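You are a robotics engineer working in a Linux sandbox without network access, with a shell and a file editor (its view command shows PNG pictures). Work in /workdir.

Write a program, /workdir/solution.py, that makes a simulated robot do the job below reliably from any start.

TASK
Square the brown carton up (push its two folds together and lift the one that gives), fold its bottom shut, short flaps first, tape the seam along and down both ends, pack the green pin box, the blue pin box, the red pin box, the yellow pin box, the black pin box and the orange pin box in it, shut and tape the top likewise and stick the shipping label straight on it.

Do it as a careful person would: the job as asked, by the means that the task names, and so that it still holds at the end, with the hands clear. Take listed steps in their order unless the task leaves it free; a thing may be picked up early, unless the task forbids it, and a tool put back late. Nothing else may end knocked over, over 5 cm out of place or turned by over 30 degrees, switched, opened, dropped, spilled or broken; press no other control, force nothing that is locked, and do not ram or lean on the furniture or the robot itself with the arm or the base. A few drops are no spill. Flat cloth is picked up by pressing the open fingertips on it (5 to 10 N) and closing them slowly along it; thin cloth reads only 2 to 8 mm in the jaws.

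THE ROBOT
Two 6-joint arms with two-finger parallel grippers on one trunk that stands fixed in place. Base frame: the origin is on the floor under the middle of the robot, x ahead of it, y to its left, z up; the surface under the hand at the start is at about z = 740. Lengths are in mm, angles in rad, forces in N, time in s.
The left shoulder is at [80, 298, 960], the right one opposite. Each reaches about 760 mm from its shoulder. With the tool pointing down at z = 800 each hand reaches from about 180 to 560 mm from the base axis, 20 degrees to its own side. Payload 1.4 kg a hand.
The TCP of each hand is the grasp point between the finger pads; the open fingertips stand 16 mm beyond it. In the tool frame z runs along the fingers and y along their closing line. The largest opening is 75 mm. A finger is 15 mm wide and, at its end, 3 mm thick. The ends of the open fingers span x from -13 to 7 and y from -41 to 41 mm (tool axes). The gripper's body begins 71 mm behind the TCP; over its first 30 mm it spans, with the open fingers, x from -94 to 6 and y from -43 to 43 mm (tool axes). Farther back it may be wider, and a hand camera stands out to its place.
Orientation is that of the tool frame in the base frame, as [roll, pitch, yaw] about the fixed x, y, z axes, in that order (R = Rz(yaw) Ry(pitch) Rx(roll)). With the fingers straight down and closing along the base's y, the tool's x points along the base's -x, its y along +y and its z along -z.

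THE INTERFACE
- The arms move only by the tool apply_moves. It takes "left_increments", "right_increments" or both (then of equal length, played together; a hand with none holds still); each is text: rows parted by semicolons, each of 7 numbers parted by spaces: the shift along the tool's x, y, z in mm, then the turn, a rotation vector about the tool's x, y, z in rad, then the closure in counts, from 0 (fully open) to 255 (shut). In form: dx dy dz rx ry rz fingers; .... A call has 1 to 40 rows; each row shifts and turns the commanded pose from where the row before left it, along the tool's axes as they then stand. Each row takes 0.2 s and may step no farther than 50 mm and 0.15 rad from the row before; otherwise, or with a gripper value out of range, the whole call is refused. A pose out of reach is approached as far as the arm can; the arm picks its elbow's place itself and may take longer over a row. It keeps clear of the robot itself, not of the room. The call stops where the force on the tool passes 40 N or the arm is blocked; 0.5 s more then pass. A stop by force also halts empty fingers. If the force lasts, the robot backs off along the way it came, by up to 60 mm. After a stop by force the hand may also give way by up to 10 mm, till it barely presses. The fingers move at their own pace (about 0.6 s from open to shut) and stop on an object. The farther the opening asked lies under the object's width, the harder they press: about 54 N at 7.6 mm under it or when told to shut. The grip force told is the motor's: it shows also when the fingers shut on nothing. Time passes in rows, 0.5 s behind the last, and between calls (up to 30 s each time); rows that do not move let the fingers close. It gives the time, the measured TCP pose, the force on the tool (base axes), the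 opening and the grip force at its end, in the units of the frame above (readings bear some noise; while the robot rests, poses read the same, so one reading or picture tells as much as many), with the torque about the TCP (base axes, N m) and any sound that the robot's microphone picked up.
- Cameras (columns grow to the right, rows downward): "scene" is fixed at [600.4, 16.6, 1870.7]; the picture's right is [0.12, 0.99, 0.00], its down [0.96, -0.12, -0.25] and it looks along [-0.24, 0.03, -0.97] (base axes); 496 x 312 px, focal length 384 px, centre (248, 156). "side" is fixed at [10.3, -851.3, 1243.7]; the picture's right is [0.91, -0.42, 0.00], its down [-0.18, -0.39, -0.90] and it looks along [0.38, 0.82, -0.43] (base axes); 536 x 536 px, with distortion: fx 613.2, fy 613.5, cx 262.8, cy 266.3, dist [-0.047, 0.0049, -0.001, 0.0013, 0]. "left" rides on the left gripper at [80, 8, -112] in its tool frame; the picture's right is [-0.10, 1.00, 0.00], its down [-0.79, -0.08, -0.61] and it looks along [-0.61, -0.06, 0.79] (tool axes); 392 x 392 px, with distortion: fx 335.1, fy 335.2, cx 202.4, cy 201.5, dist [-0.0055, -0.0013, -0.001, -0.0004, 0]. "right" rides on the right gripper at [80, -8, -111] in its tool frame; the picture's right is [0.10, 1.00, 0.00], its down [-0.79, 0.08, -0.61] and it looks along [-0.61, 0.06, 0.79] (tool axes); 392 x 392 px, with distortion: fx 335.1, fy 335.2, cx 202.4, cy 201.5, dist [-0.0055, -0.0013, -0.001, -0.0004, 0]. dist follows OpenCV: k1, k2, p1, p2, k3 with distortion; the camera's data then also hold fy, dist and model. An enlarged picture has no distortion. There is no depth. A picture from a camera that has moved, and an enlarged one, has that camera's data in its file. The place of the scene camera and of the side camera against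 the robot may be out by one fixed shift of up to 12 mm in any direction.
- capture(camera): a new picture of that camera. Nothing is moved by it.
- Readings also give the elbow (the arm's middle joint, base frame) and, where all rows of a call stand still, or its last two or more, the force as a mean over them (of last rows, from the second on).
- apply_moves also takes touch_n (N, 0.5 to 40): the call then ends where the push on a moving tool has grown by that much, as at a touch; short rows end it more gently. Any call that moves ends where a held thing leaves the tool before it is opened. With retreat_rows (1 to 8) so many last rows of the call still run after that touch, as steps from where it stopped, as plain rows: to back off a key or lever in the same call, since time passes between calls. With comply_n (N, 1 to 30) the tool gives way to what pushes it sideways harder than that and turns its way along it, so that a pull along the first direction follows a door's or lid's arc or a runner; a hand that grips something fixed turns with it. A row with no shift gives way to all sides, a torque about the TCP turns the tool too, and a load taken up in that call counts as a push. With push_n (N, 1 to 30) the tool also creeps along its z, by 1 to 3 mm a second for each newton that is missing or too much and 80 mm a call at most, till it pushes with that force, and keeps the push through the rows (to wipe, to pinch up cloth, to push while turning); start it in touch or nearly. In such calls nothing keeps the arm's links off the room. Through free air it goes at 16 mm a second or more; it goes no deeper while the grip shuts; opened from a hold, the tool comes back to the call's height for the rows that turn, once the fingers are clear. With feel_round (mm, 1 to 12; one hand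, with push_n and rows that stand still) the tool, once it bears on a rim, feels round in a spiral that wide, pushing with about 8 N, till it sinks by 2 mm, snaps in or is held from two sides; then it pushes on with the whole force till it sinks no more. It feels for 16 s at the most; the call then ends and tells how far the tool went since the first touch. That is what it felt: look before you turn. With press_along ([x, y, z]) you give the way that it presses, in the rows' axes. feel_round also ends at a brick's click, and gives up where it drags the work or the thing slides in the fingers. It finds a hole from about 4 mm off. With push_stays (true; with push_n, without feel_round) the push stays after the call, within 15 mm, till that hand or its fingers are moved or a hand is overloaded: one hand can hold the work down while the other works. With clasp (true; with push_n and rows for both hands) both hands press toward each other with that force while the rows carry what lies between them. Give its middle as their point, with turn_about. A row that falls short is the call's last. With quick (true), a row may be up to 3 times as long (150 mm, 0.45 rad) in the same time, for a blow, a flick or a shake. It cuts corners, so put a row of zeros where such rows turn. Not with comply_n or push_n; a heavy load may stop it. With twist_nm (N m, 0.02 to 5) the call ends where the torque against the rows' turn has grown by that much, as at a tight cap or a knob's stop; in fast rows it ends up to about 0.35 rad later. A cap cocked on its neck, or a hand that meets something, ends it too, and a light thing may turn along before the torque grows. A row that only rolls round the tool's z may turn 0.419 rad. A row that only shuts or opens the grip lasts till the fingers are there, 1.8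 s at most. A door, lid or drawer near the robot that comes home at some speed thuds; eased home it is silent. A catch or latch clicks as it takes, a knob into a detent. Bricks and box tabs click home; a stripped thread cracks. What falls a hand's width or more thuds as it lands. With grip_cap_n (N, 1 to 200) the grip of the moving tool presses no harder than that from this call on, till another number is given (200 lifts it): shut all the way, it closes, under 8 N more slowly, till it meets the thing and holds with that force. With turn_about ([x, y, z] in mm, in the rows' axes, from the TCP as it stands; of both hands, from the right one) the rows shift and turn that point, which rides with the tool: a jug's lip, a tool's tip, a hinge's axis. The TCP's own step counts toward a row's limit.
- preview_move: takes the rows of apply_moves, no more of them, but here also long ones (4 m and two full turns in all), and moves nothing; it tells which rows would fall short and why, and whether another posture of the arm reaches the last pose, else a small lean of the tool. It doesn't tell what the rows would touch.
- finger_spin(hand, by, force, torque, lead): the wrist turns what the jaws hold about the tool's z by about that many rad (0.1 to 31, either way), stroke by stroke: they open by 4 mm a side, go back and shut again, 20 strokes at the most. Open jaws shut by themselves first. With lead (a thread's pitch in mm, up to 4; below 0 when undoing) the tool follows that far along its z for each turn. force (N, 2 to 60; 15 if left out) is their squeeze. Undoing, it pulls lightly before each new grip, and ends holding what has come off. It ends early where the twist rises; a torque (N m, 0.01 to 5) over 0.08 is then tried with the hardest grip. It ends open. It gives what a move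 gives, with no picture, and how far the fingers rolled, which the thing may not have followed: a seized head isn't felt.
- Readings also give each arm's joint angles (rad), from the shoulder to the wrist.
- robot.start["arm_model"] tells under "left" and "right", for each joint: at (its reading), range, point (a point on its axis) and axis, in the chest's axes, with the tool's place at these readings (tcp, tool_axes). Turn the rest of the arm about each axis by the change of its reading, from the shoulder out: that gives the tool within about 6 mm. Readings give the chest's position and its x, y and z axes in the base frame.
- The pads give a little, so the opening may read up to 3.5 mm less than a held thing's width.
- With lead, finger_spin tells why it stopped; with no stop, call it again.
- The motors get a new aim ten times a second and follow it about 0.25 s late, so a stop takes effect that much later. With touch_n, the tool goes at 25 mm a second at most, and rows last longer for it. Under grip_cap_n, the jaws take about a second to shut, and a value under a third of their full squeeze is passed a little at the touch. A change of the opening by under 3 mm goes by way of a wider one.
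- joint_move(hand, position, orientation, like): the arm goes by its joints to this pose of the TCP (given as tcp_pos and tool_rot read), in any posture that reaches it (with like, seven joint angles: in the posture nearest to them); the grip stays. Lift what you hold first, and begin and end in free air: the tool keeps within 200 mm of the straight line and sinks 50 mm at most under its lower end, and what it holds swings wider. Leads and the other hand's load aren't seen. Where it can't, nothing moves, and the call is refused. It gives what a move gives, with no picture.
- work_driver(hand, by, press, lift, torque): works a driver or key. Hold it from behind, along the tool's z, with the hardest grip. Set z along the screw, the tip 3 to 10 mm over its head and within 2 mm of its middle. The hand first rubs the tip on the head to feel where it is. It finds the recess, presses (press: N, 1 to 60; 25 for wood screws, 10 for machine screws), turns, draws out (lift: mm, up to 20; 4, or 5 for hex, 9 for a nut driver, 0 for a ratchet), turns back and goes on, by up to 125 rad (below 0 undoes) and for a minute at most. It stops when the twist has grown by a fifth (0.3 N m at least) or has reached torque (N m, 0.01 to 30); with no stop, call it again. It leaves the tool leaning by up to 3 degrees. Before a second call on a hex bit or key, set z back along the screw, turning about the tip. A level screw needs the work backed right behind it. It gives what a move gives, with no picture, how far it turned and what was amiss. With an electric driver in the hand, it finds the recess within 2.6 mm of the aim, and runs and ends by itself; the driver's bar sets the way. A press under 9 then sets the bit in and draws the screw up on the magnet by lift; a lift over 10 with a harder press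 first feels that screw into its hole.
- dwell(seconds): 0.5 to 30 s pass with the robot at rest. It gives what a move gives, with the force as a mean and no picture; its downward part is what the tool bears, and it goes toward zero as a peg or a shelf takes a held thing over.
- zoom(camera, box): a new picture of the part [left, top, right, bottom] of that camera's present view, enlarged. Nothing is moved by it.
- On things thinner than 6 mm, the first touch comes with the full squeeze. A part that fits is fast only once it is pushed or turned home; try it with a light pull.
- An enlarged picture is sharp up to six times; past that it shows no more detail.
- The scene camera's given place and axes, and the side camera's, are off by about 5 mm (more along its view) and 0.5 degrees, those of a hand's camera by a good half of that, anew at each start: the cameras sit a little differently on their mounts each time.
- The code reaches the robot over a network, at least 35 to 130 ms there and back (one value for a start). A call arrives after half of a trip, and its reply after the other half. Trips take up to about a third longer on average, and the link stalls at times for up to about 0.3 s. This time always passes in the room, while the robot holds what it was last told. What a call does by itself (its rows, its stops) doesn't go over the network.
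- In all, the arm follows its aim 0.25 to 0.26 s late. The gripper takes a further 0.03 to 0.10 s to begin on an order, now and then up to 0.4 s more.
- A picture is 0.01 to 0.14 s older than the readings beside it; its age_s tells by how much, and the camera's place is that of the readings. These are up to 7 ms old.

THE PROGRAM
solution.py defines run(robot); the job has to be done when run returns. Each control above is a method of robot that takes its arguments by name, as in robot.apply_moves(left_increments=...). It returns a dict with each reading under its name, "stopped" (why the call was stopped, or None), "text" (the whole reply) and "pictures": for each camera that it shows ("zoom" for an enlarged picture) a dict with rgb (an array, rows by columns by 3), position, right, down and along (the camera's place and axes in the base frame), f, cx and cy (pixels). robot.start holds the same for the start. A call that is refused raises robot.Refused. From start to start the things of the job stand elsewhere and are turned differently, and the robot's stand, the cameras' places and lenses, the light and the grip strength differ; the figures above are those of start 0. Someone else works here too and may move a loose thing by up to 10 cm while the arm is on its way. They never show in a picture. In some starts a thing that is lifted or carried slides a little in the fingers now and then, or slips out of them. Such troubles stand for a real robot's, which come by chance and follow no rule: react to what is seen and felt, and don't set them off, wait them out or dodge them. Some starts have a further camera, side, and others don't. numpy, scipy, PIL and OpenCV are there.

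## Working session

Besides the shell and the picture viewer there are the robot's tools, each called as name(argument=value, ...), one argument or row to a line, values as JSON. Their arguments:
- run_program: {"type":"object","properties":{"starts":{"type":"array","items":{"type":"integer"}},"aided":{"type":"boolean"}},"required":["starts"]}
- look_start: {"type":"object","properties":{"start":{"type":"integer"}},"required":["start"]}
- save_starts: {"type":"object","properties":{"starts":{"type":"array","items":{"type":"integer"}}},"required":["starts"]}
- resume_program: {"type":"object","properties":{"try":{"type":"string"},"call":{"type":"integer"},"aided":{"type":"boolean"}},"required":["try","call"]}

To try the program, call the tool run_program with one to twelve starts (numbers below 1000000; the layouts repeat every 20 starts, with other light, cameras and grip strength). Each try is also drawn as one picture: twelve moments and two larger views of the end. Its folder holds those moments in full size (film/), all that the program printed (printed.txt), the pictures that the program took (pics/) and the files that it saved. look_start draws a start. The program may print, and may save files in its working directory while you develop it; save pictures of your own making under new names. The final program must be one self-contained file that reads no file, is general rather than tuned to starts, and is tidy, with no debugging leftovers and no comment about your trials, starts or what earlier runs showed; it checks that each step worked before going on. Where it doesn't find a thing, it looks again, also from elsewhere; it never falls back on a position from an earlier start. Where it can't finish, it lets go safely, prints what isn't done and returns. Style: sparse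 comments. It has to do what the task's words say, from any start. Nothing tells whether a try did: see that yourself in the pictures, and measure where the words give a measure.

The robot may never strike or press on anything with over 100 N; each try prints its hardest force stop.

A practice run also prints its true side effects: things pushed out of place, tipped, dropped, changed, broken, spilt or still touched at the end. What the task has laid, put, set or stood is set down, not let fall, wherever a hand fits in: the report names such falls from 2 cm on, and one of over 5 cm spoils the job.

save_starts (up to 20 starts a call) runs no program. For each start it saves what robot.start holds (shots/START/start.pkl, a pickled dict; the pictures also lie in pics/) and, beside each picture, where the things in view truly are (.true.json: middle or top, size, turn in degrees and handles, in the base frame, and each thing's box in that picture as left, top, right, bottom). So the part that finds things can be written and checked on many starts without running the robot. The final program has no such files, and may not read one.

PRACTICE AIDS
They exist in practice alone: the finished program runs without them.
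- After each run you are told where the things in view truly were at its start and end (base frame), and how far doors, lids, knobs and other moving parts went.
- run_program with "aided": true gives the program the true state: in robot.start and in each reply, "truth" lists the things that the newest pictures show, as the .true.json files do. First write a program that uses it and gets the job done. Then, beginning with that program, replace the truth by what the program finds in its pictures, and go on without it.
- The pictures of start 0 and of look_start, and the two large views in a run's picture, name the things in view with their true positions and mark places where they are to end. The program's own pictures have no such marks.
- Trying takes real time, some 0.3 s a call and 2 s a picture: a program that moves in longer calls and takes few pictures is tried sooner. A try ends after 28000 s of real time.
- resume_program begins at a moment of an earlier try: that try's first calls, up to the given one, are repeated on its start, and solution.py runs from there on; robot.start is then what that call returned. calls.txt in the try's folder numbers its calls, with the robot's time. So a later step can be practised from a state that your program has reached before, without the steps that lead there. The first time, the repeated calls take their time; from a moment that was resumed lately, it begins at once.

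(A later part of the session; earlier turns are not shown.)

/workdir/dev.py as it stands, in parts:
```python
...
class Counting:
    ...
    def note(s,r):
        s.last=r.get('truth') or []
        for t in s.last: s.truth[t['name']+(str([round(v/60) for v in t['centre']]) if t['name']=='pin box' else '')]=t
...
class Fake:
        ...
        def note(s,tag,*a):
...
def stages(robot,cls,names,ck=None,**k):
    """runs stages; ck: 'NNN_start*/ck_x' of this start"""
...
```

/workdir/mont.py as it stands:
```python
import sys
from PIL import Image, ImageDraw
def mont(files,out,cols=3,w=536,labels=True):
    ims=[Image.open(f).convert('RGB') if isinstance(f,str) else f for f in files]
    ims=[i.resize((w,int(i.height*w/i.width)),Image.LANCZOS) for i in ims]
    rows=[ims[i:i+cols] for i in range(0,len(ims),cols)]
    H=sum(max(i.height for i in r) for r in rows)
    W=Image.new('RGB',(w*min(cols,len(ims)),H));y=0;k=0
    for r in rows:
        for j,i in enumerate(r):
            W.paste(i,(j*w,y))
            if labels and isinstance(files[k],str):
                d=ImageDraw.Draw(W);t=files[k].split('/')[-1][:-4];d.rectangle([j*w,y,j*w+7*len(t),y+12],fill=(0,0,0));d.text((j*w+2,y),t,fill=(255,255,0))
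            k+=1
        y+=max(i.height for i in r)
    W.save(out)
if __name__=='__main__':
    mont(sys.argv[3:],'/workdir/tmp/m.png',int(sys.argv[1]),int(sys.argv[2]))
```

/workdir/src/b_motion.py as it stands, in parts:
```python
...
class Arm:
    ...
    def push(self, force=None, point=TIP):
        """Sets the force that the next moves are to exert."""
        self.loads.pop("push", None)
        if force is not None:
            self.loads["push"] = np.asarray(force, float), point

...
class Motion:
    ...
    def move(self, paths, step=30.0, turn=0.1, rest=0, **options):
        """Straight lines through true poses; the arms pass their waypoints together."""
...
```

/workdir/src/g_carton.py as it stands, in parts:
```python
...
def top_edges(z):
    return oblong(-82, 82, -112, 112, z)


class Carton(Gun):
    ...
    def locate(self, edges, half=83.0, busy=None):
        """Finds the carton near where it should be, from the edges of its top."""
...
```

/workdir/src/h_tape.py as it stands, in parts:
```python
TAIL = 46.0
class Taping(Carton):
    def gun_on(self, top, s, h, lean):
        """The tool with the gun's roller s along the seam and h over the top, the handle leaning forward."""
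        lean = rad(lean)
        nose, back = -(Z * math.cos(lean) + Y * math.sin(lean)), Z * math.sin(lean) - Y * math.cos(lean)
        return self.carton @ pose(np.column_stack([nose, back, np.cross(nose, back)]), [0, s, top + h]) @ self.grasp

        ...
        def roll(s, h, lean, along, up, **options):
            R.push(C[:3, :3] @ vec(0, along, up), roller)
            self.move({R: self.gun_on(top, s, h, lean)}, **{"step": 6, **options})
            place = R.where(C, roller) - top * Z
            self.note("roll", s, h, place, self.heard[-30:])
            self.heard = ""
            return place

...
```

```bash
cd /workdir && cat src/g_carton.py
```

```text
# Heights over the table: the long flaps' hinge when the carton stands on its open flaps, and when upright.
HINGE_INVERTED, HINGE_UPRIGHT = 177.0, 99.0


def rim_edges(z):
    return oblong(-82, 82, -112, 112, z)


def top_edges(z):
    return oblong(-82, 82, -112, 112, z)


class Carton(Gun):
    """self.carton lies on the table under the carton's middle, y along its length."""

    def set_carton(self, C, height, half=83.0):
        self.carton, self.blocks["carton"] = C, [block(C, -half, half, -113, 113, 0, height)]

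    def locate(self, edges, half=83.0, busy=None):
        """Finds the carton near where it should be, from the edges of its top."""
        height = max(e[4] for e in edges)
        middle = at(self.carton, height * Z)
        self.set_carton(self.carton, height, half)
        self.park(*(arm for arm in (self.L, self.R) if arm is not busy))
        view = self.scene_view(middle, 230)
        score, C = fit_edges([view], edges, self.carton, 24, spread_of(9, 1.5), 2.0)
        score, C = fit_edges([view], edges, C, 4, spread_of(1.5, 0.5), 1.0)
        self.note("locate", score, C, view, edges)
        self.set_carton(C, height, half)

    def look_for_flat(self, reach):
        self.park(self.L, self.R)
        score, self.carton = find_flat([self.scene_view(at(self.carton, [0, -80, 0]), 270 + reach / 2)], self.carton, reach)
        self.note("flat", score, self.carton)
        self.blocks["carton"] = flat_blocks(self.carton)

    def slide_flat(self):
        """Draws the flat carton, with two fingertips pressed on it, to where both folds are free."""
        for slack in (6, 12, 20):
            self.look_for_flat(110)
            here, there = self.carton, self.squaring_spot(slack)
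            if there is here:
                return

            def pressing(option, F, z=9.0):
                return F @ tip([option[1], -80, z], option[2] * X - Z, -X)

            option, _ = best_of(itertools.product((self.R, self.L), (0, 35), (0.2, 0.5, 0.8)), lambda o, floor: self.ease(
                o[0], [pressing(o, F, z) for F in (here, there) for z in (35, 70)], ("arm",), floor))
            arm = option[0]
            arm.fingers = 0
            self.travel({arm: pressing(option, here, 70)})
            self.move({arm: pressing(option, here, 25)})
            self.settle(arm)
            arm.push(-6 * Z)
            self.move({arm: pressing(option, here)}, step=6, rest=1)
            arm.push(3 * unit(there[:3, 3] - here[:3, 3] + 1e-3 * X) - 6 * Z)
            self.move({arm: pressing(option, there)}, step=6, turn=0.03, rest=2)
            arm.push()
            self.move({arm: [pressing(option, there, z) for z in (9, 70)]}, step=20)
            self.carton = there
        self.look_for_flat(60)

    def square(self):
        for tilt, force in ((38, 27), (44, 29), (33, 29), (38, 31)):
            self.slide_flat()
            if self.open_flat(tilt, force):
                self.break_in()
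                return
        raise Failed("the flat carton did not open")

    def at_left_fold(self, v, z, tilt=38):
        return self.carton @ tip([20, v, z], vec(0.1, -math.tan(rad(tilt)), -1), -X)

    def open_flat(self, tilt, force):
        """Pushes the folds together and lifts the right one; the left hand stays at its fold."""
        L, R, F = self.L, self.R, self.carton
        v = F[:3, 1]

        def left(y, z):
            return self.at_left_fold(y, z, tilt)

        def right(y, z):
            return F @ tip([15, y, z], vec(0.3, -0.05, -1), -X)

        def arc(angle):
            a = rad(angle)
            return right(-110 - 162 * math.cos(a) - 3 * math.sin(a), max(160 * math.sin(a) - 8, 0))

        def squeeze(f, angle=0.0):
            a = rad(0.42 * angle)
            L.push(-v * f * math.cos(a))
            R.push(f * (v * math.cos(a) - Z * math.sin(a)), vec(0, 0, 10))

        L.fingers = R.fingers = 255
        self.travel({L: left(126, 70), R: right(-286, 70)})
        self.move({L: left(126, 18), R: right(-286, 18)})
        self.settle(L, R)
        self.move({L: left(126, -3), R: right(-286, -3)}, step=5, rest=2)
        self.low, lift = L.where(F)[2] - 3, R.where(F)[2] + 3
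        self.move({L: left(120, self.low), R: right(-283, lift)})
        stopped = None
        for f in (8, 16, force):
            squeeze(f)
            stopped = stopped or self.move({L: left(112, self.low), R: right(-272, lift)}, step=2, rest=3)
        span = np.linalg.norm(L.where(F) - R.where(F))
        self.note("squeezed", self.low, lift, L.where(F), R.where(F), L.force, R.force)
        stopped = stopped or self.move({R: [right(-270, lift + 30), right(-263, lift + 55)]}, step=3.5, rest=2)
        self.note("lifted", span - np.linalg.norm(L.where(F) - R.where(F)), L.where(F), R.where(F), L.force, R.force)
        opened = not stopped and self.gave_way(span)
        if opened:
            for angle, f in ((27, 15), (33, 10), (45, 5), (60, 4), (75, 4), (95, 4)):
                squeeze(f, angle)
                self.move({L: L.aim, R: arc(angle)}, step=9)
            self.note("upright", L.where(F), R.where(F))
            shift = L.where(F)[1] - 114
        L.push()
        R.push()
        if opened:
            self.move({L: left(114 + shift, self.low), R: [arc(a) for a in range(90, 19, -10)]}, step=15)
            self.move({R: shifted(R.aim, 25 * (Z - v))})
            self.carton = shifted(F, shift * v)
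        else:
            self.move({L: left(114, self.low), R: right(-274, lift + 8)}, step=8)
            self.move({L: [left(128, 8), left(135, 70)], R: [right(-288, lift + 8), right(-290, 70)]})
        return opened

    def gave_way(self, span):
        return span - np.linalg.norm(self.L.where(self.carton) - self.R.where(self.carton)) > 3.5

    def break_in(self):
        """Takes the raised fold between the right fingers and bends the creases well past square."""
        L, R, F = self.L, self.R, self.carton
        v, corner = F[:3, 1], vec(0, -22, 2)

        def arc(angle, tilt, up=0.0, out=0.0):
            a = rad(angle)
            place = [15, -111 - 160 * math.cos(a) - 3 * math.sin(a) - out, 160 * math.sin(a) + 6 + up]
            return F @ pose(axes(vec(0.2, math.tan(rad(tilt)), -1), -X), place) @ pose(None, -corner)

        R.fingers = counts(44)
        self.note("rest1")
        self.move({R: [arc(31, 30, 45, 25), arc(31, 30, 4, 12)]}, step=15)
        for angle, f in ((31, 6), (38, 5), (50, 4), (65, 3), (80, 2)):
            a = rad(0.42 * angle)
            L.push(-v * f * math.cos(a))
            R.push(f * (v * math.cos(a) - Z * math.sin(a)), corner)
            self.move({L: self.at_left_fold(112, self.low), R: arc(angle, 30)}, step=8)
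        L.push()
        R.push(v - 6 * Z, vec(0, 22, 14))
        self.move({L: self.at_left_fold(114, self.low), R: arc(86, 22)}, step=4, rest=2)
        self.note("top")
        self.move({L: [self.at_left_fold(130, 20), self.at_left_fold(175, 90), self.at_left_fold(310, 200, 20)]}, step=25)
        R.push(v - 4 * Z, vec(0, 22, 14))
        self.move({R: [arc(a, 22) for a in range(90, 106, 5)]}, step=10)
        R.push()
        self.move({R: [arc(a, 22) for a in range(110, 141, 5)]}, step=14, rest=2)
        self.note("over")
        self.move({R: [arc(a, 26, 4) for a in range(140, 69, -10)]}, step=15, rest=1)
        self.move({R: shifted(R.aim, 50 * Z - 40 * v)})
        self.carton = shifted(F, -33 * v)
        self.locate(oblong(-128, 128, -110, 110, 162) + [(u, u, -110, 110, 162) for u in (-48, 48)], 128)
        self.carton = shifted(self.carton, 16 * self.carton[:3, 1])

    def carry(self, path, rigid, force=6.0, skew=0.0):
        """Clasps the end walls between the shut fingertips, at the first frame of a path, and follows the path.

        Unless rigid, the hands may roll on their tips on the way."""
        arms, shares = (self.L, self.R), np.linspace(0, 1, len(path))

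        def hand(arm, option, M, out=0.0, up=0.0):
            lean, pitch, roll = rad(option)
            R = ry(-pitch) @ axes(arm.side * Y * math.cos(lean) - Z * math.sin(lean), -X) @ rz(roll)
            return shifted(M @ tip([0, -arm.side * (113 + out), arm.side * skew], R[:, 2], R[:, 0]), up * Z)

        def choose(arm, ends, frames, near):
            def worth(option, floor):
                poses = [hand(arm, option, M, *away) for M in ends for away in ((22,), (36, 30))]
                cost = abs(np.subtract(option, near)) @ [0.005, 0 if rigid else 0.003, 0.005]
                return self.ease(arm, poses + [hand(arm, option, M) for M in frames], ("arm", "carton"), floor + cost) - cost

            leans, rolls = ((35, 27, 45, 55), (0,)) if rigid else ((68, 60, 50), (0, -25, 25))
            option, ease = best_of(itertools.product(leans, range(-20, 91, 5), rolls), worth)
            self.note("clasp", option, ease)
            return np.array(option)

        if rigid:
            first = last = {arm: choose(arm, [path[0], path[-1]], path, (35, 0, 0)) for arm in arms}
        else:
            first = {arm: choose(arm, path[:1], path[:1], (60, 35, 0)) for arm in arms}
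            last = {arm: choose(arm, path[-1:], path[-1:], first[arm]) for arm in arms}

        def hands(k, *away):
            return {arm: hand(arm, first[arm] + shares[k] * (last[arm] - first[arm]), path[k], *away) for arm in arms}

        def press(k, f):
            for arm in arms:
                arm.push(path[k][:3, 1] * arm.side * f + 0.6 * Z * (rigid and f > 0))

        self.L.fingers = self.R.fingers = 255
        self.travel(hands(0, 36, 30))
        self.move(hands(0, 22))
        self.settle(*arms)
        press(0, force)
        self.move(hands(0), step=5, rest=2)
        self.note("clasped", *(arm.where(path[0]) for arm in arms))
        for k in range(1, len(path)):
            press(k, force)
            self.move(hands(k), step=14, turn=0.09, rest=2 * (k == len(path) - 1))
            self.note("way", *(arm.where(path[k]) for arm in arms))
        self.note("carried", *(arm.where(path[-1]) for arm in arms))
        press(-1, 0)
        self.move(hands(-1, 22), step=7)
        self.move(hands(-1, 36, 30))

    def turning_spot(self):
        foot = self.leaflet[0, 3]
        return level(np.clip(330, foot - 220, foot - 150), np.clip(self.carton[1, 3], -60, -20), TABLE)

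    def turn_over(self, held_at, clear, rests_at, skew=0.0):
        """A quarter turn about the length; the end that faced the robot comes on top. Heights are of the clasp."""
        start, spot = self.carton @ pose(None, held_at), self.turning_spot()
        up = level(min(spot[0, 3], 340), spot[1, 3], TABLE + clear)
        end = shifted(spot, rests_at * Z) @ pose(ry(math.pi / 2))
        path = [start, shifted(start, 30 * Z), up] + [up @ pose(ry(rad(a))) for a in (30, 60, 90)]
        self.carry(path + [shifted(end, 18 * Z), end], True, skew=skew)
        self.carton = spot

    def draw_to(self, goal, rim):
        """Slides the open carton over the table by one of its long flaps."""
        L = self.L
        path = [blend(self.carton, goal, s) for s in np.linspace(0, 1, 5)]

        def pinching(option, C, up=0.0):
            u, v, lean = option
            return C @ tip([u, v, rim - 22 + up], rx(-rad(lean)) @ -Z, Y)

        def worth(option, floor):
            poses = [pinching(option, C, up) for C, up in [(path[0], 42), (path[-1], 42)] + [(C, 0) for C in path]]
            return self.ease(L, poses, ("arm", "carton"), floor) - option[1] / 400

        option, ease = best_of(itertools.product((81.5, -81.5), (0, 40, 80), (35, 20, 50)), worth)
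        self.note("clasp", option, ease)
        L.fingers = counts(40)
        self.travel({L: pinching(option, path[0], 42)})
        self.settle(L)
        self.move({L: pinching(option, path[0])}, step=15)
        self.grip(L, 0)
        self.note("drawing", L.gap)
        self.move({L: [pinching(option, C) for C in path]}, step=14, turn=0.07, rest=2)
        self.settle(L, tries=2)
        self.grip(L, 40)
        self.move({L: pinching(option, goal, 42)})
        self.carton = goal

    def stand_upright(self):
        """From the work spot, where it stands on its open flaps, by two quarter turns."""
        self.locate(top_edges(HINGE_INVERTED + 3))
        spot = self.turning_spot()
        self.carry([blend(self.carton, spot, s) @ pose(None, [-15, 0, 155]) for s in np.linspace(0, 1, 5)], False, 5)
        self.carton = spot
        self.locate(top_edges(HINGE_INVERTED + 3))
        self.turn_over(118 * Z, 170, 81)
        self.locate(oblong(-118, 61, -112, 112, 165) + [(-38, -38, -110, 110, 165)], 118)
        self.turn_over(vec(-12, 0, 83), 145, 71)
        self.locate(rim_edges(179))

    def stand_inverted(self):
        self.turn_over(82 * Z, 180, 126, skew=5)
        self.locate(rim_edges(256))

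    def crease_shorts(self):
        """Folds both short flaps right in and pinches their creases, so that they stay down."""
        arms = self.L, self.R
        M = shifted(self.carton, (HINGE_INVERTED - 4) * Z)

        def hand(arm, pitch, y, z, opening=75):
            """y and z: the inner fingertip."""
            return M @ tip([0.9 * pitch - 40, -arm.side * (y + opening / 2), z], ry(-rad(pitch)) @ -Z, -X)

        pitches = {arm: best_of((8, 14, 20), lambda p, _: self.ease(
            arm, [hand(arm, p, y, z) for y, z in ((145, 62), (46, 35), (46, -25))], ("arm", "carton")))[0] for arm in arms}

        def hands(*places):
            return {arm: [hand(arm, pitches[arm], *p) for p in places] for arm in arms}

        self.L.fingers = self.R.fingers = 0
        self.travel({arm: p[0] for arm, p in hands((145, 62)).items()})
        self.settle(*arms)
        self.move(hands((122, 62)), step=12)
        for a, b in ((0, 40), (40, 80)):
            for arm in arms:
                arm.push(M[:3, :3] @ rx(-arm.side * rad(b - 20)) @ (3 * arm.side * Y))
            self.move(hands(*[(110 + 7 * math.cos(t) - 62 * math.sin(t), 62 * math.cos(t) + 3 * math.sin(t))
                              for t in rad(np.linspace(a, b, 4))]), step=8)
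            self.note("shorts", b)
        for arm in arms:
            arm.push(-3 * Z)
        self.move(hands((46, 3), (48, -25), (58, -26)), step=10, rest=2)
        self.grip(arms, 8)
        self.hold(*arms)
        self.note("creased", self.L.gap, self.R.gap)
        self.grip(arms, 75)
        for arm in arms:
            arm.push()
        self.move(hands((48, -25), (46, 30), (145, 45)))

    def ready_bottom(self):
        edges = [(u, u, -110, 110, 256) for u in (-82, 82)] + [(-80, 80, v, v, 176) for v in (-112, -31, 31, 112)]
        self.locate(edges)
        self.draw_to(self.work_spot, 256)
        self.locate(edges)

    def on_far_flap(self, hinge, angle, lean, opening, radius=60, out=0.0, v=40):
        """The left hand, its outer finger on the far long flap; lean is the hand's own angle about the hinge."""
        flap, hand = ry(-rad(angle)), ry(-rad(lean))
        place = vec(80, v, hinge) + flap @ vec(3 + out, 0, radius) - opening / 2 * hand[:, 0]
        return self.carton @ tip(place, -hand[:, 2] - np.interp(v, [40, 85], [0.7, 1.1]) * Y, Y)

    def on_near_flap(self, hinge, angle, radius, out=0.0, v=-65):
        place = vec(-80, v, hinge) + ry(rad(angle)) @ vec(-6 - out, 0, radius)
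        return self.carton @ tip(place, vec(math.tan(rad(55 - angle / 9)), 0.7, -1), -X)

    def fold_far_flap(self, hinge, v):
        """Bends the far long flap in a pinch, which pushes the carton nowhere."""
        L = self.L
        L.fingers = counts(40)
        self.travel({L: self.on_far_flap(hinge, 0, 0, 3, 105, 0, v)})
        self.settle(L)
        self.move({L: self.on_far_flap(hinge, 0, 0, 3, 60, 0, v)}, step=15)
        self.grip(L, 0)
        self.note("pinch", L.gap)
        L.push(-5 * Z)
        self.move({L: [self.on_far_flap(hinge, a, a, 3, 60, 0, v) for a in (10, 20, 30, 40, 58)]}, turn=0.09, rest=2)
        self.note("far55")

    def shut_bottom(self):
        self.fold_far_flap(HINGE_INVERTED, 40)
        self.R.fingers = 255
        self.shut_longs(HINGE_INVERTED, 40)

    def shut_top(self):
        """The right fingers hold both short flaps down until the far long flap lies over them."""
        L, R, C = self.L, self.R, self.carton

        def on_short(arm, angle, radius, out=0.0, y=None):
            place = vec(-32 * arm.side, -110 * arm.side, HINGE_UPRIGHT - 4) + rx(-arm.side * rad(angle)) @ vec(
                0, -arm.side * (6 + out), radius)
            if arm is L:
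                return C @ tip(place, vec(0, -1.2, -1), Y)
            return C @ tip([place[0], place[1] if y is None else y, place[2] - 3 * (angle >= 90)], vec(0.42, 0, -1), -X)

        def arcs(*angles, out=0.0):
            return {L: [on_short(L, a * 1.1, 58 - a / 12, out) for a in angles], R: [on_short(R, a, 68, out) for a in angles]}

        L.fingers = R.fingers = 255
        self.travel({arm: p[0] for arm, p in arcs(0, out=28).items()})
        self.settle(L, R)
        self.move(arcs(0, out=4), step=12)
        for a, b in ((0, 45), (45, 90)):
            for arm in (L, R):
                arm.push(C[:3, :3] @ rx(-arm.side * rad(b - 20)) @ (3 * arm.side * Y))
            self.move(arcs(*np.linspace(a, b, 4)), step=8)
        self.note("shorts", L.where(C), R.where(C))
        for opening in (25, 50, 75):
            R.fingers = counts(opening)
            R.push(-3 * Z)
            self.move({R: on_short(R, 90, 68, 0, -42 + 0.56 * opening)}, step=7)
        self.settle(R, tolerance=3, tries=1)
        self.note("across", L.where(C), R.where(C))
        R.push(-6 * Z)
        L.push()
        self.move({L: [on_short(L, 90, 50, 12), shifted(on_short(L, 90, 30, 60), 30 * C[:3, 1])], R: R.aim})
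        self.note("held", R.where(C))
        self.fold_far_flap(HINGE_UPRIGHT, 85)
        R.push()
        self.move({R: [shifted(R.aim, C[:3, :3] @ vec(*d)) for d in ((-10, 0, 22), (-22, -50, 70), (-40, -90, 100))]})
        R.fingers = 255
        self.shut_longs(HINGE_UPRIGHT, 85)

    def shut_longs(self, hinge, v):
        """From the far flap held in a pinch; the left hand ends holding both long flaps down."""
        L, R, C = self.L, self.R, self.carton[:3, :3]

        def far(angle, lean, opening, radius=60, out=0.0):
            return self.on_far_flap(hinge, angle, lean, opening, radius, out, v)

        def near(*a):
            return self.on_near_flap(hinge, *a)

        self.travel({R: near(0, -15, 30, v - 40)})
        self.move({R: near(0, -15, -1, v - 40)}, step=8, rest=2)
        L.fingers = counts(30)
        L.push(C @ vec(-2.5, 0, -7))
        R.push(C @ vec(2.5, 0, 0))
        self.move({L: [far(60, 52, 15), far(63, 40, 30), far(70, 25, 30)], R: R.aim}, turn=0.12, step=10, rest=2)
        L.push(-9 * Z)
        R.push()
        self.move({L: [far(80, 10, 30), far(90, -5, 30)], R: R.aim}, turn=0.12, step=10, rest=1)
        L.fingers = 255
        L.push(-15 * Z)
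        self.move({L: [far(90, -10, 15, 56, 3), far(90, -15, 0, 54, 3)], R: R.aim}, turn=0.12, step=10, rest=3)
        self.note("far90", L.where(self.carton))
        self.move({R: [near(0, 20, 12, v - 70), near(0, 66, 12, v - 95)]})
        for a, b, f in ((0, 30, 4), (30, 60, 5), (60, 90, 9)):
            force = ry(rad(b)) @ X * f
            R.push(C @ force)
            L.push(C @ vec(-0.7 * force[0], 0, -15))
            self.move({R: [near(t, 66 - t / 15, 0, v - 100) for t in np.linspace(a, b, 4)], L: L.aim}, step=8, rest=2)
        self.note("near90", L.where(self.carton), R.where(self.carton))
        L.fingers = counts(50)
        self.move({L: [far(90, lean, opening, 54, 3) for lean, opening in ((-14, 25), (-8, 50), (0, 50))]}, step=8, rest=2)
        R.push()
        self.move({R: shifted(R.aim, C @ vec(-70, -15, 35))})
        self.note("shut", L.where(self.carton))
        self.locate(top_edges(hinge + 3) + [(0, 0, -110, 110, hinge + 3)], busy=L)

    def note(self, *a):
        pass
```

```bash
cd /workdir && cat src/h_tape.py src/i_pack.py
```

```text
TAIL = 46.0


class Taping(Carton):
    def gun_on(self, top, s, h, lean):
        """The tool with the gun's roller s along the seam and h over the top, the handle leaning forward."""
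        lean = rad(lean)
        nose, back = -(Z * math.cos(lean) + Y * math.sin(lean)), Z * math.sin(lean) - Y * math.cos(lean)
        return self.carton @ pose(np.column_stack([nose, back, np.cross(nose, back)]), [0, s, top + h]) @ self.grasp

    def pinning(self, top, poses):
        """Where the left fingertips can press on the far flap while the gun passes these poses."""
        L, R = self.L, self.R
        passing = np.vstack([R.balls(R.ik(T)) for T in poses])

        def hand(option, up=0.0):
            v, inward, along, turn = option
            return self.carton @ tip([62, v, top + up], vec(-inward, -along, -1), rz(rad(turn)) @ Y)

        def worth(option, floor):
            value = min(1.0, min(L.margin(hand(option, up)) for up in (0, 30)) / 0.15)
            if value > floor:
                value = min(value, (between(L.balls(L.ik(hand(option))), passing) - 15) / 50)
            return min(value, self.ease(L, [hand(option)], ("arm", "carton"), floor)) if value > floor else value

        option, ease = best_of(itertools.product((60, 90, 20, -20), (0.35, 0.7, 0, 1.1), (0.4, 0.8, 0, 1.2, -0.3),
                                                 (0, 45, -45, -90, 90)), worth)
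        self.note("clasp", option, ease)
        return hand(option), hand(option, 30)

    def tape(self, top):
        """Up one end wall, along the seam and down the other; the left hand holds the flaps at first."""
        L, R, C = self.L, self.R, self.carton
        self.take_gun([TAPING_GRASP])
        roller = inv(self.grasp)[:3, 3]

        def roll(s, h, lean, along, up, **options):
            R.push(C[:3, :3] @ vec(0, along, up), roller)
            self.move({R: self.gun_on(top, s, h, lean)}, **{"step": 6, **options})
            place = R.where(C, roller) - top * Z
            self.note("roll", s, h, place, self.heard[-30:])
            self.heard = ""
            return place

        self.travel({R: self.gun_on(top, -170, -TAIL + 15, 12)})
        self.move({R: self.gun_on(top, -150, -TAIL, 12)})
        self.settle(R)
        roll(-126, -TAIL, 12, 0, 0)
        wall = roll(-125, -TAIL, 12, 4, 0, rest=4)[1]
        self.note("wall")
        for h in (-22, -8, -1, 5, 11, 17, 23, 29):
            s = roll(-125, h, 12, np.interp(h, [-22, 0], [4, 2.5]), 1.5)[1]
            if s > wall + 9:
                break
        self.note("corner")
        roll(s - wall - 121, 6, 14, 1.5, -5)
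        roll(-45, 5, 18, 1, -6)
        self.note("laid")
        ends = [(0, 5, 26), (45, 5, 36), (90, 5, 46), (125, 5, 46), (125, -TAIL, 42), (150, -TAIL, 25)]
        pin, over = self.pinning(top, [self.gun_on(top, *e) for e in ends])
        L.push()
        self.move({L: shifted(L.aim, 25 * Z)}, step=12)
        L.fingers = 255
        self.travel({L: over})
        self.move({L: pin}, step=10)
        L.push(-13 * Z)
        self.move({L: pin}, rest=2)
        self.note("pinned")
        for e in ends[:3]:
            roll(*e, 0.7, -5, step=8)
        for s, along, up in ((104, 0.5, -4), (112, 0.3, -3), (119, 0, -2), (125, 0, -2), (131, 0, -2), (137, 0, -2), (143, 0, -2)):
            if roll(s, 5, 46, along, up)[2] < -4:
                break
        self.note("edge")
        roll(125, -14, 46, -1.5, -2)
        roll(125, -TAIL - 3, 44, -3.5, -2, rest=2)
        self.note("down")
        for lean in (36, 29, 22):
            roll(125, -TAIL - 3, lean, -3.5, -1, turn=0.05, rest=2)
        self.note("cut")
        for s in (150, 190, 230):
            roll(s, -TAIL, 25, 0, 0, step=12)
        self.note("away")
        R.push()
        L.push()
        self.move({R: self.gun_on(top, 190, 30, 25)})
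        self.move({L: over})
        self.park(L)
        self.lay_gun(self.gun_spot)


BOX_WIDTH, BOX_WEIGHT = 43.0, 1.0
BOX_BALLS = np.array([[-18, 0, -15, 24], [18, 0, -15, 24]], float)
# Places in the carton: across, along, the lid's height; then the hand's lean and the box's middle from the fingers.
FAR, NEAR, UPPER = (-64, 37, 25, -22), (20, 36, 5, 24), (-48, 67, 20, -12)
SLOTS = [(u, *slot) for slot in (FAR, NEAR, UPPER) for u in (30, -30)]


def box_grasp(lean, offset, sideways=0.0):
    """The tool in the frame of a box's lid; the camera is toward that frame's x."""
    return tip([-offset, 0, -19], rx(rad(sideways)) @ ry(rad(lean)) @ -Z, X)


class Packing(Taping):
    def look_for_box(self, name):
        """From the scene camera, then with the left hand from above; updates every box that is seen."""
        middle = self.boxes[name][:3, 3] if name in self.boxes else vec(*self.on_table(-130, 330), TABLE + 30)
        self.park(self.L)
        for attempt in range(4):
            view = self.view_from(self.L, middle, 200 + 70 * attempt) if attempt else self.scene_view(middle, 200)
            found = find_boxes(view, middle, (150 + 40 * attempt,) * 2)
            for other, (_, box) in found.items():
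                if other not in self.packed:
                    self.set_box(other, box)
            if name in found:
                return
        raise Failed(f"the {name} pin box was not found")

    def pick_ease(self, name, box, H, floor=-math.inf):
        T = box @ H
        return self.ease(self.L, [T, shifted(T, 45 * Z)], ("arm", "table", name), floor)

    def pick_for(self, name, box, grasps):
        """The best of these grasps, and the box's frame turned to suit it."""
        self.L.fingers = counts(58)
        return best_of(itertools.product((box, box @ level(0, 0, 0, math.pi)), grasps),
                       lambda o, floor: self.pick_ease(name, *o, floor))

    def take_box(self, name, box, H):
        L, T = self.L, box @ H
        L.fingers = counts(60)
        self.travel({L: shifted(T, 45 * Z)})
        self.settle(L)
        if not self.move({L: T}, step=15):
            self.settle(L, tries=1)
            self.grip(L, 0)
        self.note("gripped", name, L.gap)
        if not self.holds(L, BOX_WIDTH):
            self.grip(L, 60)
            self.move({L: shifted(T, 45 * Z)})
            return False
        del self.blocks[name]
        L.held, L.loads["weight"] = placed(inv(H), BOX_BALLS), (BOX_WEIGHT * Z, inv(H)[:3, 3])
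        self.move({L: shifted(T, 55 * Z)}, step=20)
        return True

    def let_go_box(self, T):
        L = self.L
        self.move({L: shifted(T, 9 * Z)}, step=15)
        self.settle(L, tries=2)
        self.move({L: T}, step=5)
        L.loads, L.held = {}, None
        self.move({L: T}, rest=1)
        self.grip(L, 51)

    def restage(self, name, grasps):
        """Moves a box to a free place on the table where one of these grasps can take it."""
        leans = [box_grasp(lean, 0, sideways) for sideways in (0, 12, -12, 22, -22) for lean in (15, 0, 30, 45)]
        (box, H), ease = self.pick_for(name, self.boxes[name], leans)
        others = self.things(("table", name)) + [block(self.work_spot, -130, 130, -160, 160, 0, 200)]

        def worth(place, floor):
            value = min(1.0, (outside(placed(place, BOX_BALLS), others) - 10) / 25,
                        self.inside_table(place[None, :3, 3]) / 50)
            for G in (H, grasps[0]):
                if value > floor:
                    value = min(value, self.pick_ease(name, place, G, floor))
            return value

        spots = [self.on_table(x, y) for y in range(480, 200, -35) for x in range(-290, 60, 35)]
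        place, room = best_of([level(x, y, TABLE + 30, math.atan2(300 - y, 60 - x) + rad(turn))
                               for turn in (0, 40, -40, 80, -80) for x, y in spots], worth)
        self.note("clasp", "restage", name, ease, room)
        if self.take_box(name, box, H):
            self.travel({self.L: shifted(place @ H, 55 * Z)})
            self.let_go_box(place @ H)
            self.move({self.L: shifted(place @ H, 50 * Z)})
            self.set_box(name, place)

    def clear_work_spot(self):
        for name in list(self.boxes):
            zones = [block(self.work_spot, -83, 83, -113, 113, 0, 200), block(self.turning_spot(), -90, 90, -140, 140, 0, 200)]
            if outside(placed(self.boxes[name], BOX_BALLS), zones) < 25:
                self.look_for_box(name)
                self.restage(name, [box_grasp(*NEAR[2:])])

    def put_in(self, slot):
        """Lowers the box in the hand into the carton, leaning so that hand and camera pass the rim."""
        L, (u, v, z, lean, offset) = self.L, slot

        def hand(lean, v, z, u=u):
            return self.carton @ pose(ry(-u / 600), [u, v, z]) @ box_path(lean, offset)

        def box_path(lean, offset):
            return level(0, 0, 0, math.pi / 2) @ pose(axes(ry(rad(lean)) @ -Z, X), box_grasp(lean, offset)[:3, 3])

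        middle = min(v, -22 + offset)
        way = [hand(32, middle / 2, 232, u / 2), hand(30, middle, 165, 0.7 * u), hand((lean + 25) / 2, (middle + v) / 2, 118, 0.8 * u),
               hand(lean, v, z + 36)]
        self.travel({L: way[0]})
        self.settle(L, tolerance=3, tries=1)
        self.move({L: way[1:]}, step=20)
        self.let_go_box(hand(lean, v, z))
        self.note("put", L.where(self.carton), L.force)
        self.move({L: way[::-1]}, step=25)

    def pack(self):
        self.draw_to(self.work_spot, 179)
        self.locate(rim_edges(179))
        free = list(SLOTS)
        for name in COLOURS:
            for _ in range(6):
                self.look_for_box(name)
                slots = [s for s in free if s[2] < 50] or free
                grasps = [box_grasp(*s[3:]) for s in slots]
                (box, H), ease = self.pick_for(name, self.boxes[name], grasps)
                if ease < 0.15:
                    self.restage(name, grasps)
                elif self.take_box(name, box, H):
                    slot = next(s for s, G in zip(slots, grasps) if G is H)
                    self.put_in(slot)
                    free.remove(slot)
                    self.packed.append(name)
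                    break
            else:
                raise Failed(f"the {name} pin box could not be packed")
        self.locate(rim_edges(179))
```

```bash
cd /workdir && cat dev.py dry.py t_d.py solution.py show.sh; cat runs/042_start0/log.txt | tail -60
```

```text
# development harness: exec'd by the experiment solution.py
import glob as _g, pickle, time, os, sys, traceback
for _f in sorted(_g.glob('/workdir/src/*.py')): exec(compile(open(_f).read(),_f,'exec'))
from PIL import Image
np.set_printoptions(precision=1,suppress=True,linewidth=200)
_log=open('log.txt','a') if '/runs/' in os.getcwd() else sys.stdout
def log(*a):
    print(*a,file=_log,flush=True)
class Counting:
    def __init__(s,robot,n=0):
        s.r=robot;s.n=n;s.start=robot.start;s.Refused=robot.Refused;s.t=robot.start.get('t',0);s.truth={};s.pics=0;s.note(robot.start)
    def note(s,r):
        s.last=r.get('truth') or []
        for t in s.last: s.truth[t['name']+(str([round(v/60) for v in t['centre']]) if t['name']=='pin box' else '')]=t
    def __getattr__(s,k):
        f=getattr(s.r,k)
        def g(**kw):
            s.n+=1
            r=f(**kw)
            s.t=r.get('t',s.t)
            if 'truth' in r: s.note(r)
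            if r.get('stopped'): log('   STOP',s.n,r['stopped'][:90])
            h=[l for l in r['text'].split('\n') if l.startswith('heard') and set(l[7:].split(', '))!={'rip'}]
            if h: log('   SOUND',s.n,h)
            if 'short by' in r.get('text',''): log('   TEXT',s.n,[l for l in r['text'].split('\n') if 'short by' in l][0][:200])
            return r
        return g
def plain(v):
    if isinstance(v,View): return ('VIEW',{**v.__dict__,'blurred':{}})
    if isinstance(v,list): return [plain(x) for x in v]
    if isinstance(v,dict): return {k:plain(x) for k,x in v.items()}
    return v
def unplain(v):
    if isinstance(v,tuple) and len(v)==2 and isinstance(v[0],str) and v[0]=='VIEW':
        o=View.__new__(View);o.__dict__.update(v[1],blurred={});return o
    if isinstance(v,list): return [unplain(x) for x in v]
    if isinstance(v,dict): return {k:unplain(x) for k,x in v.items()}
    return v
def save(j,name):
    d=plain({k:v for k,v in j.__dict__.items() if k not in('robot','L','R','reply')})
    pickle.dump((j.robot.n,d,j.L.__dict__,j.R.__dict__,j.robot.truth),open(f'ck_{name}.pkl','wb'));log('CHECKPOINT',name,'call',j.robot.n,'t',j.robot.t)
def load(cls,robot,path):
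    n,d,l,r,truth=pickle.load(open('/workdir/runs/'+path+'.pkl','rb'))
    j=cls.__new__(cls);j.__dict__.update(unplain(d))
    if robot is not None: j.robot=Counting(robot,n);j.reply=robot.start;j.robot.truth=truth
    else: j.truth=truth
    j.L=Arm.__new__(Arm);j.L.__dict__.update(l);j.R=Arm.__new__(Arm);j.R.__dict__.update(r)
    return j
_k=[0]
def keep(rgb,name):
    _k[0]+=1;Image.fromarray(rgb).save(f's{_k[0]:02d}_{name}.png')
def shot(j,name,centre,size=250,cam='side'):
    if cam not in j.cams: cam='scene'
    p=j.cams[cam];c=at(inv(camera_pose(p)),centre);u=p['f']*c[:2]/c[2]+[p['cx'],p['cy']];h=p['f']*size/c[2]
    H,W=p['shape'][:2];hx=h*W/H
    r=j.robot.zoom(camera=cam,box=[int(max(0,u[0]-hx)),int(max(0,u[1]-h)),int(min(W,u[0]+hx)),int(min(H,u[1]+h))])
    keep(r['pictures']['zoom']['rgb'],name+'_'+cam);return r.get('truth')
def cams_of(robot): return {c:{**{k:v for k,v in p.items() if k!='rgb'},'shape':p['rgb'].shape} for c,p in robot.start['pictures'].items()}
def state(j,tag='',arms=None):
    log(tag,'n',j.robot.n,*[f"| {a.name[0]} now {a.now[:3,3]} aim-now {a.aim[:3,3]-a.now[:3,3]} dr {deg(rotvec(a.aim[:3,:3]@a.now[:3,:3].T))} F {a.force} gap {a.gap}" for a in arms or (j.L,j.R)])
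def brief(T):
    s=[]
    for t in T or []:
        n=t['name'].replace('brown carton','C')
        if 'now' in t: s.append(f"{''.join(w[0] for w in n.split()[1:])}={t['now']:.0f}" if 'wall' not in n else f"{n.split()[1]}W={t['now']:.0f}")
        elif n in('C','red tape gun'): s.append(f"{n[-3:]}{[int(v) for v in t['centre']]} yaw{t['yaw']:.0f} tilt{t['tilt']}")
    return ' '.join(sorted(s))
def fresh(robot,cls):
    j=cls(Counting(robot));j.cams=cams_of(robot);return j
def tget(T,name):
    return next((t for t in T or [] if t['name']==name or t['name']=='brown carton '+name),None)
def mg(arm,Ts): return np.round([arm.margin(T) for T in Ts],2).tolist()
def look2(j,n,c,size=220):
    T=shot(j,n,vec(*c),size);T2=j.robot.capture(camera='scene').get('truth') or [];T=list({t['name']:t for t in (T or [])+T2}.values());log(n,brief(T));return T
class Fake:
    def __init__(s,k): s.start=pickle.load(open(f'/workdir/shots/{k}/start.pkl','rb'))
def lay(cls,k):
    j=cls(Fake(k));j.__dict__.update(pickle.load(open(f'/workdir/tmp/lay{k}.pkl','rb')));return j
def plot(j,extra=(),title='',sc=.3):
    im=np.full((int(800*sc),int(1400*sc),3),255,np.uint8)
    px=lambda P:np.int32(np.c_[(750-P[:,1])*sc*1.0-10,(820-P[:,0])*sc])
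    def draw(b,c):
        T,h=b;P=at(T,np.array([[sx*h[0],sy*h[1],0] for sx,sy in((1,1),(1,-1),(-1,-1),(-1,1))]));cv2.polylines(im,[px(P)],True,c,1,cv2.LINE_AA)
    draw(block(j.leaflet,-345,135,-590,520,0,0),(180,150,100));draw(PLATFORM,(128,128,128))
    for n,bs in j.blocks.items():
        if n not in('table','wall'):
            for b in bs[n=='leaflet':]: draw(b,(0,0,0))
    for bs,c in extra:
        for b in bs: draw(b,c)
    cv2.putText(im,title,(3,12),0,.4,(0,0,200),1,cv2.LINE_AA);return Image.fromarray(im)
def fmt(v):
    if isinstance(v,np.ndarray) and v.shape==(4,4): return f'<{v[0,3]:.0f},{v[1,3]:.0f},{v[2,3]:.0f}|{deg(yaw_of(v)):.1f}>'
    if isinstance(v,np.ndarray): return '['+' '.join(f'{x:.1f}' for x in v.ravel())+']'
    if isinstance(v,(float,np.floating)): return f'{v:.2f}'
    if isinstance(v,(tuple,list)): return '('+','.join(map(fmt,v))+')'
    return str(v)
def drawn(view,edges,C):
    im=view.rgb.copy()
    for x0,x1,y0,y1,z in edges:
        p=(view.pixels(at(C,[[x0,y0,z],[x1,y1,z]]))*8).astype(int)
        for a in p: cv2.circle(im,tuple(map(int,a)),16,(0,0,255),-1,cv2.LINE_AA,3)
    return im
def devcls(cls,pics=(),truths=(),quiet=()):
    class Dev(cls):
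        def note(s,tag,*a):
            extra=''
            if a and isinstance(a[-1],list) and isinstance(a[-2],View):
                pickle.dump((plain(a[-2]),a[-1],a[-3],s.carton,s.robot.last),open(f'v_{s.robot.n}.pkl','wb'))
                if tag in pics or '*' in pics: keep(drawn(a[-2],a[-1],a[-3]),tag)
                a=a[:-2]+('from',s.carton);extra=brief(s.robot.last)
            elif tag in pics or ('*' in pics and tag not in quiet):
                c=s.focus if getattr(s,'focus',None) is not None else (at(s.carton,[0,0,110]),260)
                T=shot(s,tag,*c);extra=brief(T)
            elif tag in truths: extra=brief(s.robot.capture(camera='scene').get('truth'))
            elif tag=='flat': extra=brief([t for t in s.robot.last if 'now' not in t])
            if tag not in quiet: log(f'{s.robot.t:.0f}s #{s.robot.n}',tag,*map(fmt,a),extra)
    return Dev
def stages(robot,cls,names,ck=None,**k):
    """runs stages; ck: 'NNN_start*/ck_x' of this start"""
    D=devcls(cls,**k)
    j=load(D,robot,ck) if ck else fresh(robot,D)
    try:
        for n in names:
            n,*a=n if isinstance(n,tuple) else (n,)
            if callable(n): n(j,*a);n=n.__name__
            else: getattr(j,n)(*a)
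            save(j,n)
    except Exception: log(traceback.format_exc()[-900:])
    return j
# kinematic dry run: reports least joint margin and clearance per stage
exec(open('/workdir/dev.py').read())
import re
def dry(cls):
    class Dry(cls):
        def play(s,plans,**k):
            for i in range(len(next(iter(plans.values())))):
                for a,p in plans.items():
                    a.cmd=p[i];q,m=ik(a.side,p[i]);a.q=q;a.read=p[i];s.rec('m'+a.name[0],m,'/j%d'%(np.minimum(q-Q_LOW,Q_HIGH-q).argmin()+1) if m>min(np.minimum(q-Q_LOW,Q_HIGH-q))-1e-6 else '/far')
                s.rows+=1
                if s.rows%2==0:
                    A,B=s.L.balls(),s.R.balls();D=np.linalg.norm(A[:,None,:3]-B[:,:3],axis=2)-A[:,3:]-B[:,3];s.rec('arms',D.min(),'/%d,%d'%np.unravel_index(D.argmin(),D.shape))
                    for a in plans:
                        b=a.balls()
                        for n,bs in {**s.blocks,'plat':[PLATFORM],'mast':[MAST]}.items():
                            bb=b[4:] if n not in('carton','table','gun')+tuple(COLOURS) else np.vstack([b[4:19],b[20:22]])
                            s.rec(a.name[0]+':'+n,outside(bb,bs))
                        s.rec(a.name[0]+':self',between(b[15:],np.vstack([b[:5],[60,-300*a.side,920,50]])))
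            s.rows+=3
            for a in plans: a.gap=75*(1-a.fingers/255)
        def rec(s,k,v,x=''):
            if v<s.least.get(k,(1e9,))[0]: s.least[k]=(v,s.tag+x)
        def note(s,tag,*a,**k):
            if tag in('clasped','drawing'): s.blocks.pop('carton')
            s.tag=tag
            if tag in s.show: s.out.append(f'{tag}'+re.sub(r'np.float64|(?<=\.\d\d)\d+| ','',str(a)))
        def settle(s,*a,**k): s.rows+=4
        def holds(s,*a): return True
        def gave_way(s,*a): return True
        def locate(s,edges,half=83.,busy=None,**k): s.set_carton(s.carton,max(e[4] for e in edges),half);s.park(*[a for a in(s.L,s.R) if a is not busy])
        def look_for_box(s,n):
            s.park(s.L)
            if n not in s.boxes: s.set_box(n,level(*s.on_table(-60,480),770))
        def look_for_flat(s,r): s.park(s.L,s.R);s.blocks['carton']=flat_blocks(s.carton)
        def look_for_gun(s): s.park(s.R)
        def stage(s,name,*a):
            s.least={};s.tag='';s.out=[];s.rows=0;t0=time.time();getattr(s,name)(*a)
            bad=[f'{k}={v:.2f}@{t}' if k in('ml','mr') else f'{k}={v:.0f}@{t}' for k,(v,t) in s.least.items() if v<{'ml':.06,'mr':.06,'arms':35}.get(k,3) and not(name in('crease_shorts','shut_bottom','shut_top','pack','tape') and k.endswith(':carton'))]
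            if bad or s.out: print('  ',name,f'{s.rows/5:.0f}s cpu{time.time()-t0:.0f}',*bad,*s.out)
    return Dry
def start(cls,k,show=()):
    j=lay(dry(cls),k);j.show=show;j.packed=[]
    for a in(j.L,j.R): a.q=PARK.copy();a.cmd=a.read=a.last=fk(a.side,PARK);a.give=lambda q:np.zeros(6)
    return j
exec(open('dry.py').read())
for k in map(int,sys.argv[2:]):
    j=start(Packing,k,('clasp',));j.gun_home=j.gun;j.plan_work_spot();print(k,j.leaflet[:2,3],j.work_spot[:2,3])
    j.gun_spot=j.parking_spot(j.squaring_spot(6));j.set_gun(j.gun_spot);j.carton=j.squaring_spot();j.stage('clear_work_spot')
    if 'b' in sys.argv[1]: j.set_carton(j.work_spot,256);j.stage('shut_bottom');j.stage('tape',180)
    if 'p' in sys.argv[1]: j.set_carton(j.turning_spot(),179);j.stage('pack')
    if 't' in sys.argv[1]: j.set_carton(j.work_spot,179);j.stage('shut_top');j.stage('tape',102)
exec(open('/workdir/dev.py').read())
def run(robot):
    stages(robot,Carton,['stand_inverted','crease_shorts','ready_bottom','shut_bottom'],'040_start0/ck_square',
           pics=('locate','shorts','creased','drawing','far55','far90','shut'),truths=('carried','near90'),quiet=('way',))
#!/bin/bash
# show.sh COLS WIDTH [RUN] : log + montage of a run's s*.png
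d=$(ls -d /workdir/runs/*${3}*/ | tail -1); cd $d; echo $d; cut -c1-230 log.txt; rm -f /workdir/tmp/m.png; ls s[0-9]*.png >/dev/null 2>&1 && python3 /workdir/mont.py $1 $2 s[0-9]*.png; date +%T
167s #99 clasp (45,60,0) 0.72 
167s #99 clasp (27,65,0) 0.74 
176s #103 clasped [2.5 113.4 1.1] [4.4 -117.0 9.5] 
188s #111 carried [-5.8 112.7 -8.5] [-7.4 -109.5 1.8] C[258, -19, 869] yaw-90 tilt90 backW=89 lbf=0 leftW=91 ltf=0 rbf=-0 rightW=91 rtf=-0
195s #115 locate 0.56 <337,-21,740|0.1> from <348,-20,740|0.0> C[258, -19, 869] yaw-90 tilt90 lbf=0 rbf=-0 rightW=91
CHECKPOINT stand_inverted call 115 t 194.9
202s #120 shorts 40 C[258, -20, 869] yaw-90 tilt90 bbf=0 fbf=1 lbf=35 leftW=90 ltf=0 rbf=32 rightW=90 rtf=-0
204s #122 shorts 80 C[258, -20, 869] yaw-90 tilt90 bbf=0 fbf=1 lbf=77 leftW=90 ltf=0 rbf=75 rightW=90 rtf=-0
   STOP 126 stopped in row 4 (right hand): the held thing left the tool; the commanded pose is now the
   STOP 127 stopped in row 3 (left hand): the held thing left the tool; the commanded pose is now the 
212s #128 creased 7.50 7.60 C[257, -21, 869] yaw-89 tilt90 backW=91 fbf=1 lbf=172 leftW=89 ltf=0 rbf=171 rightW=89 rtf=-0
CHECKPOINT crease_shorts call 130 t 215.1
220s #134 locate 0.50 <336,-23,740|-0.5> from <337,-21,740|0.1> C[257, -21, 869] yaw-89 tilt90 rightW=88
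220s #134 clasp (81.50,0,50) 1.00 
228s #139 drawing 2.80 C[257, -18, 869] yaw-90 tilt90 backW=92 bbf=1 btf=0 fbf=1 lbf=93 leftW=88 rbf=92 rightW=88
240s #146 locate 0.49 <382,-45,740|49.8> from <385,-50,740|52.0> C[331, -107, 869] yaw-38 tilt90 fbf=1
CHECKPOINT ready_bottom call 146 t 240.2
252s #153 pinch 2.50 
256s #156 far55 C[327, -103, 869] yaw-40 tilt88 backW=92 bbf=50 fbf=1 ftf=-6 lbf=93 leftW=88 rbf=92 rightW=88
263s #160 far90 C[326, -104, 869] yaw-39 tilt90 backW=92 bbf=90 fbf=2 ftf=-1 lbf=93 leftW=88 rbf=92 rightW=88
271s #165 near90 [20.6 20.7 182.5] [-25.3 -64.0 181.5] C[326, -105, 869] yaw-39 tilt90 backW=92 bbf=90 fbf=90 lbf=93 leftW=88 rbf=92 rightW=88
275s #168 shut [-1.8 21.5 182.4] C[329, -101, 869] yaw-39 tilt90 backW=92 bbf=90 fbf=90 lbf=93 leftW=88 rbf=92 rightW=88
CHECKPOINT shut_bottom call 168 t 274.8
```

```bash
cd /workdir && python3 - <<'E'
import re
s=open('src/h_tape.py').read()
s=s.replace('''        for s in (150, 190, 230):
            roll(s, -TAIL, 25, 0, 0, step=12)
        self.note("away")
        R.push()
        L.push()
        self.move({R: self.gun_on(top, 190, 30, 25)})
''','''        for s, h, lean in ((145, -TAIL, 22), (150, -10, 15), (150, 25, 8), (150, 60, 0)):
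            roll(s, h, lean, 0, 0, step=12)
        self.note("away")
        R.push()
        L.push()
''').replace('roll(-45, 5, 18, 1, -6)','roll(-55, 5, 16, 1, -6)')
open('src/h_tape.py','w').write(s)
E
cat > solution.py <<'E'
exec(open('/workdir/dev.py').read())
def fix(j):
    j.packed=[];j.locate(top_edges(180)+[(0,0,-110,110,180)],busy=j.L)
def run(robot):
    stages(robot,Packing,[fix,('tape',180)],'042_start0/ck_shut_bottom',
           pics=('wall','corner','laid','pinned','edge','down','cut','away'),quiet=('way',))
E
```

```text
(no output)
```

resume_program(
  try="042_start0",
  call=168,
  aided=true,
)

```text
start 0: the program ran to its end; ended at 373 s after 66 calls; force stops 0; side effects: none; picture: runs/043_start0/film.png
truly, at the start (base frame, mm): brown carton middle [435.0, 86.0, 742.0], turned -84.0 degrees; pin box middle [315.0, 317.0, 755.0], turned -93.0 degrees; brown carton inside top [393.0, 82.0, 823.0], turned -84.0 degrees; pin box middle [355.0, 459.0, 755.0], turned -163.0 degrees; pin box middle [396.0, 262.0, 755.0], turned -49.0 degrees; pin box middle [507.0, 438.0, 755.0], turned -114.0 degrees; pin box middle [525.0, 305.0, 755.0], turned -119.0 degrees; pin box middle [601.0, 437.0, 755.0], turned -71.0 degrees; shipping label middle [326.0, -472.0, 815.0], turned -85.0 degrees; brown carton front bottom flap middle [347.0, 78.0, 742.0], turned to 0.0 degrees (shut 90.0, open 0.0); brown carton left bottom flap middle [347.0, 108.0, 748.0], turned to 0.0 degrees (shut 90.0, open 0.0); brown carton back bottom flap middle [362.0, -81.0, 751.0], turned to 0.0 degrees (shut 90.0, open 0.0); brown carton right bottom flap middle [369.0, -111.0, 745.0], turned to -0.0 degrees (shut 90.0, open 0.0); brown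 carton left wall middle [432.0, 116.0, 748.0], turned to 2.0 degrees (shut 90.0, open 0.0); brown carton back wall middle [451.0, -73.0, 751.0], turned to 178.0 degrees (shut 90.0, open 0.0); brown carton right wall middle [454.0, -103.0, 745.0], turned to 2.0 degrees (shut 90.0, open 0.0)
truly, at the end (base frame, mm): brown carton middle [328.0, -103.0, 869.0], turned -39.0 degrees; pin box middle [315.0, 317.0, 755.0], turned -93.0 degrees; brown carton inside top [379.0, -40.0, 911.0], turned -39.0 degrees; pin box middle [355.0, 459.0, 755.0], turned -163.0 degrees; pin box middle [396.0, 262.0, 755.0], turned -49.0 degrees; pin box middle [507.0, 438.0, 755.0], turned -114.0 degrees; pin box middle [525.0, 305.0, 755.0], turned -119.0 degrees; pin box middle [601.0, 437.0, 755.0], turned -71.0 degrees; shipping label middle [326.0, -472.0, 815.0], turned -85.0 degrees; red tape gun middle [555.0, -432.0, 769.0], turned 54.0 degrees; label feeder middle [352.0, -469.0, 777.0], turned -85.0 degrees; brown carton right wall middle [468.0, -112.0, 869.0], turned to 88.0 degrees (shut 90.0, open 0.0); brown carton right top flap middle [468.0, -112.0, 784.0], turned to -0.0 degrees (shut 90.0, open 0.0); brown carton right bottom flap middle [438.0, -85.0, 913.0], turned to 90.9 degrees (shut 90.0, open 0.0); brown carton front top flap middle [328.0, -103.0, 780.0], turned to 0.6 degrees (shut 90.0, open 0.0)
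truly, parts that move: brown carton front bottom flap turns from 90 (shut) to 0 (open) degrees: 0 at the start, 0 to 90.4 on the way, 90.2 at the end; brown carton left bottom flap turns from 90 (shut) to 0 (open) degrees: 0 at the start, 0 to 172 on the way, 92.7 at the end; brown carton back bottom flap turns from 90 (shut) to 0 (open) degrees: 0 at the start, 0 to 90.4 on the way, 90.3 at the end; brown carton right bottom flap turns from 90 (shut) to 0 (open) degrees: -0 at the start, -0 to 167.8 on the way, 90.9 at the end; brown carton left wall turns from 90 (shut) to 0 (open) degrees: 2 at the start, 2 to 92.2 on the way, 88 at the end; brown carton back wall turns from 90 (shut) to 0 (open) degrees: 178 at the start, 87.8 to 178 on the way, 92 at the end; brown carton right wall turns from 90 (shut) to 0 (open) degrees: 2 at the start, 2 to 92.2 on the way, 88 at the end; brown carton left top flap turns from 90 (shut) to 0 (open) degrees: 0 at the start, 0 to 0 on the way, 0 at the end
```

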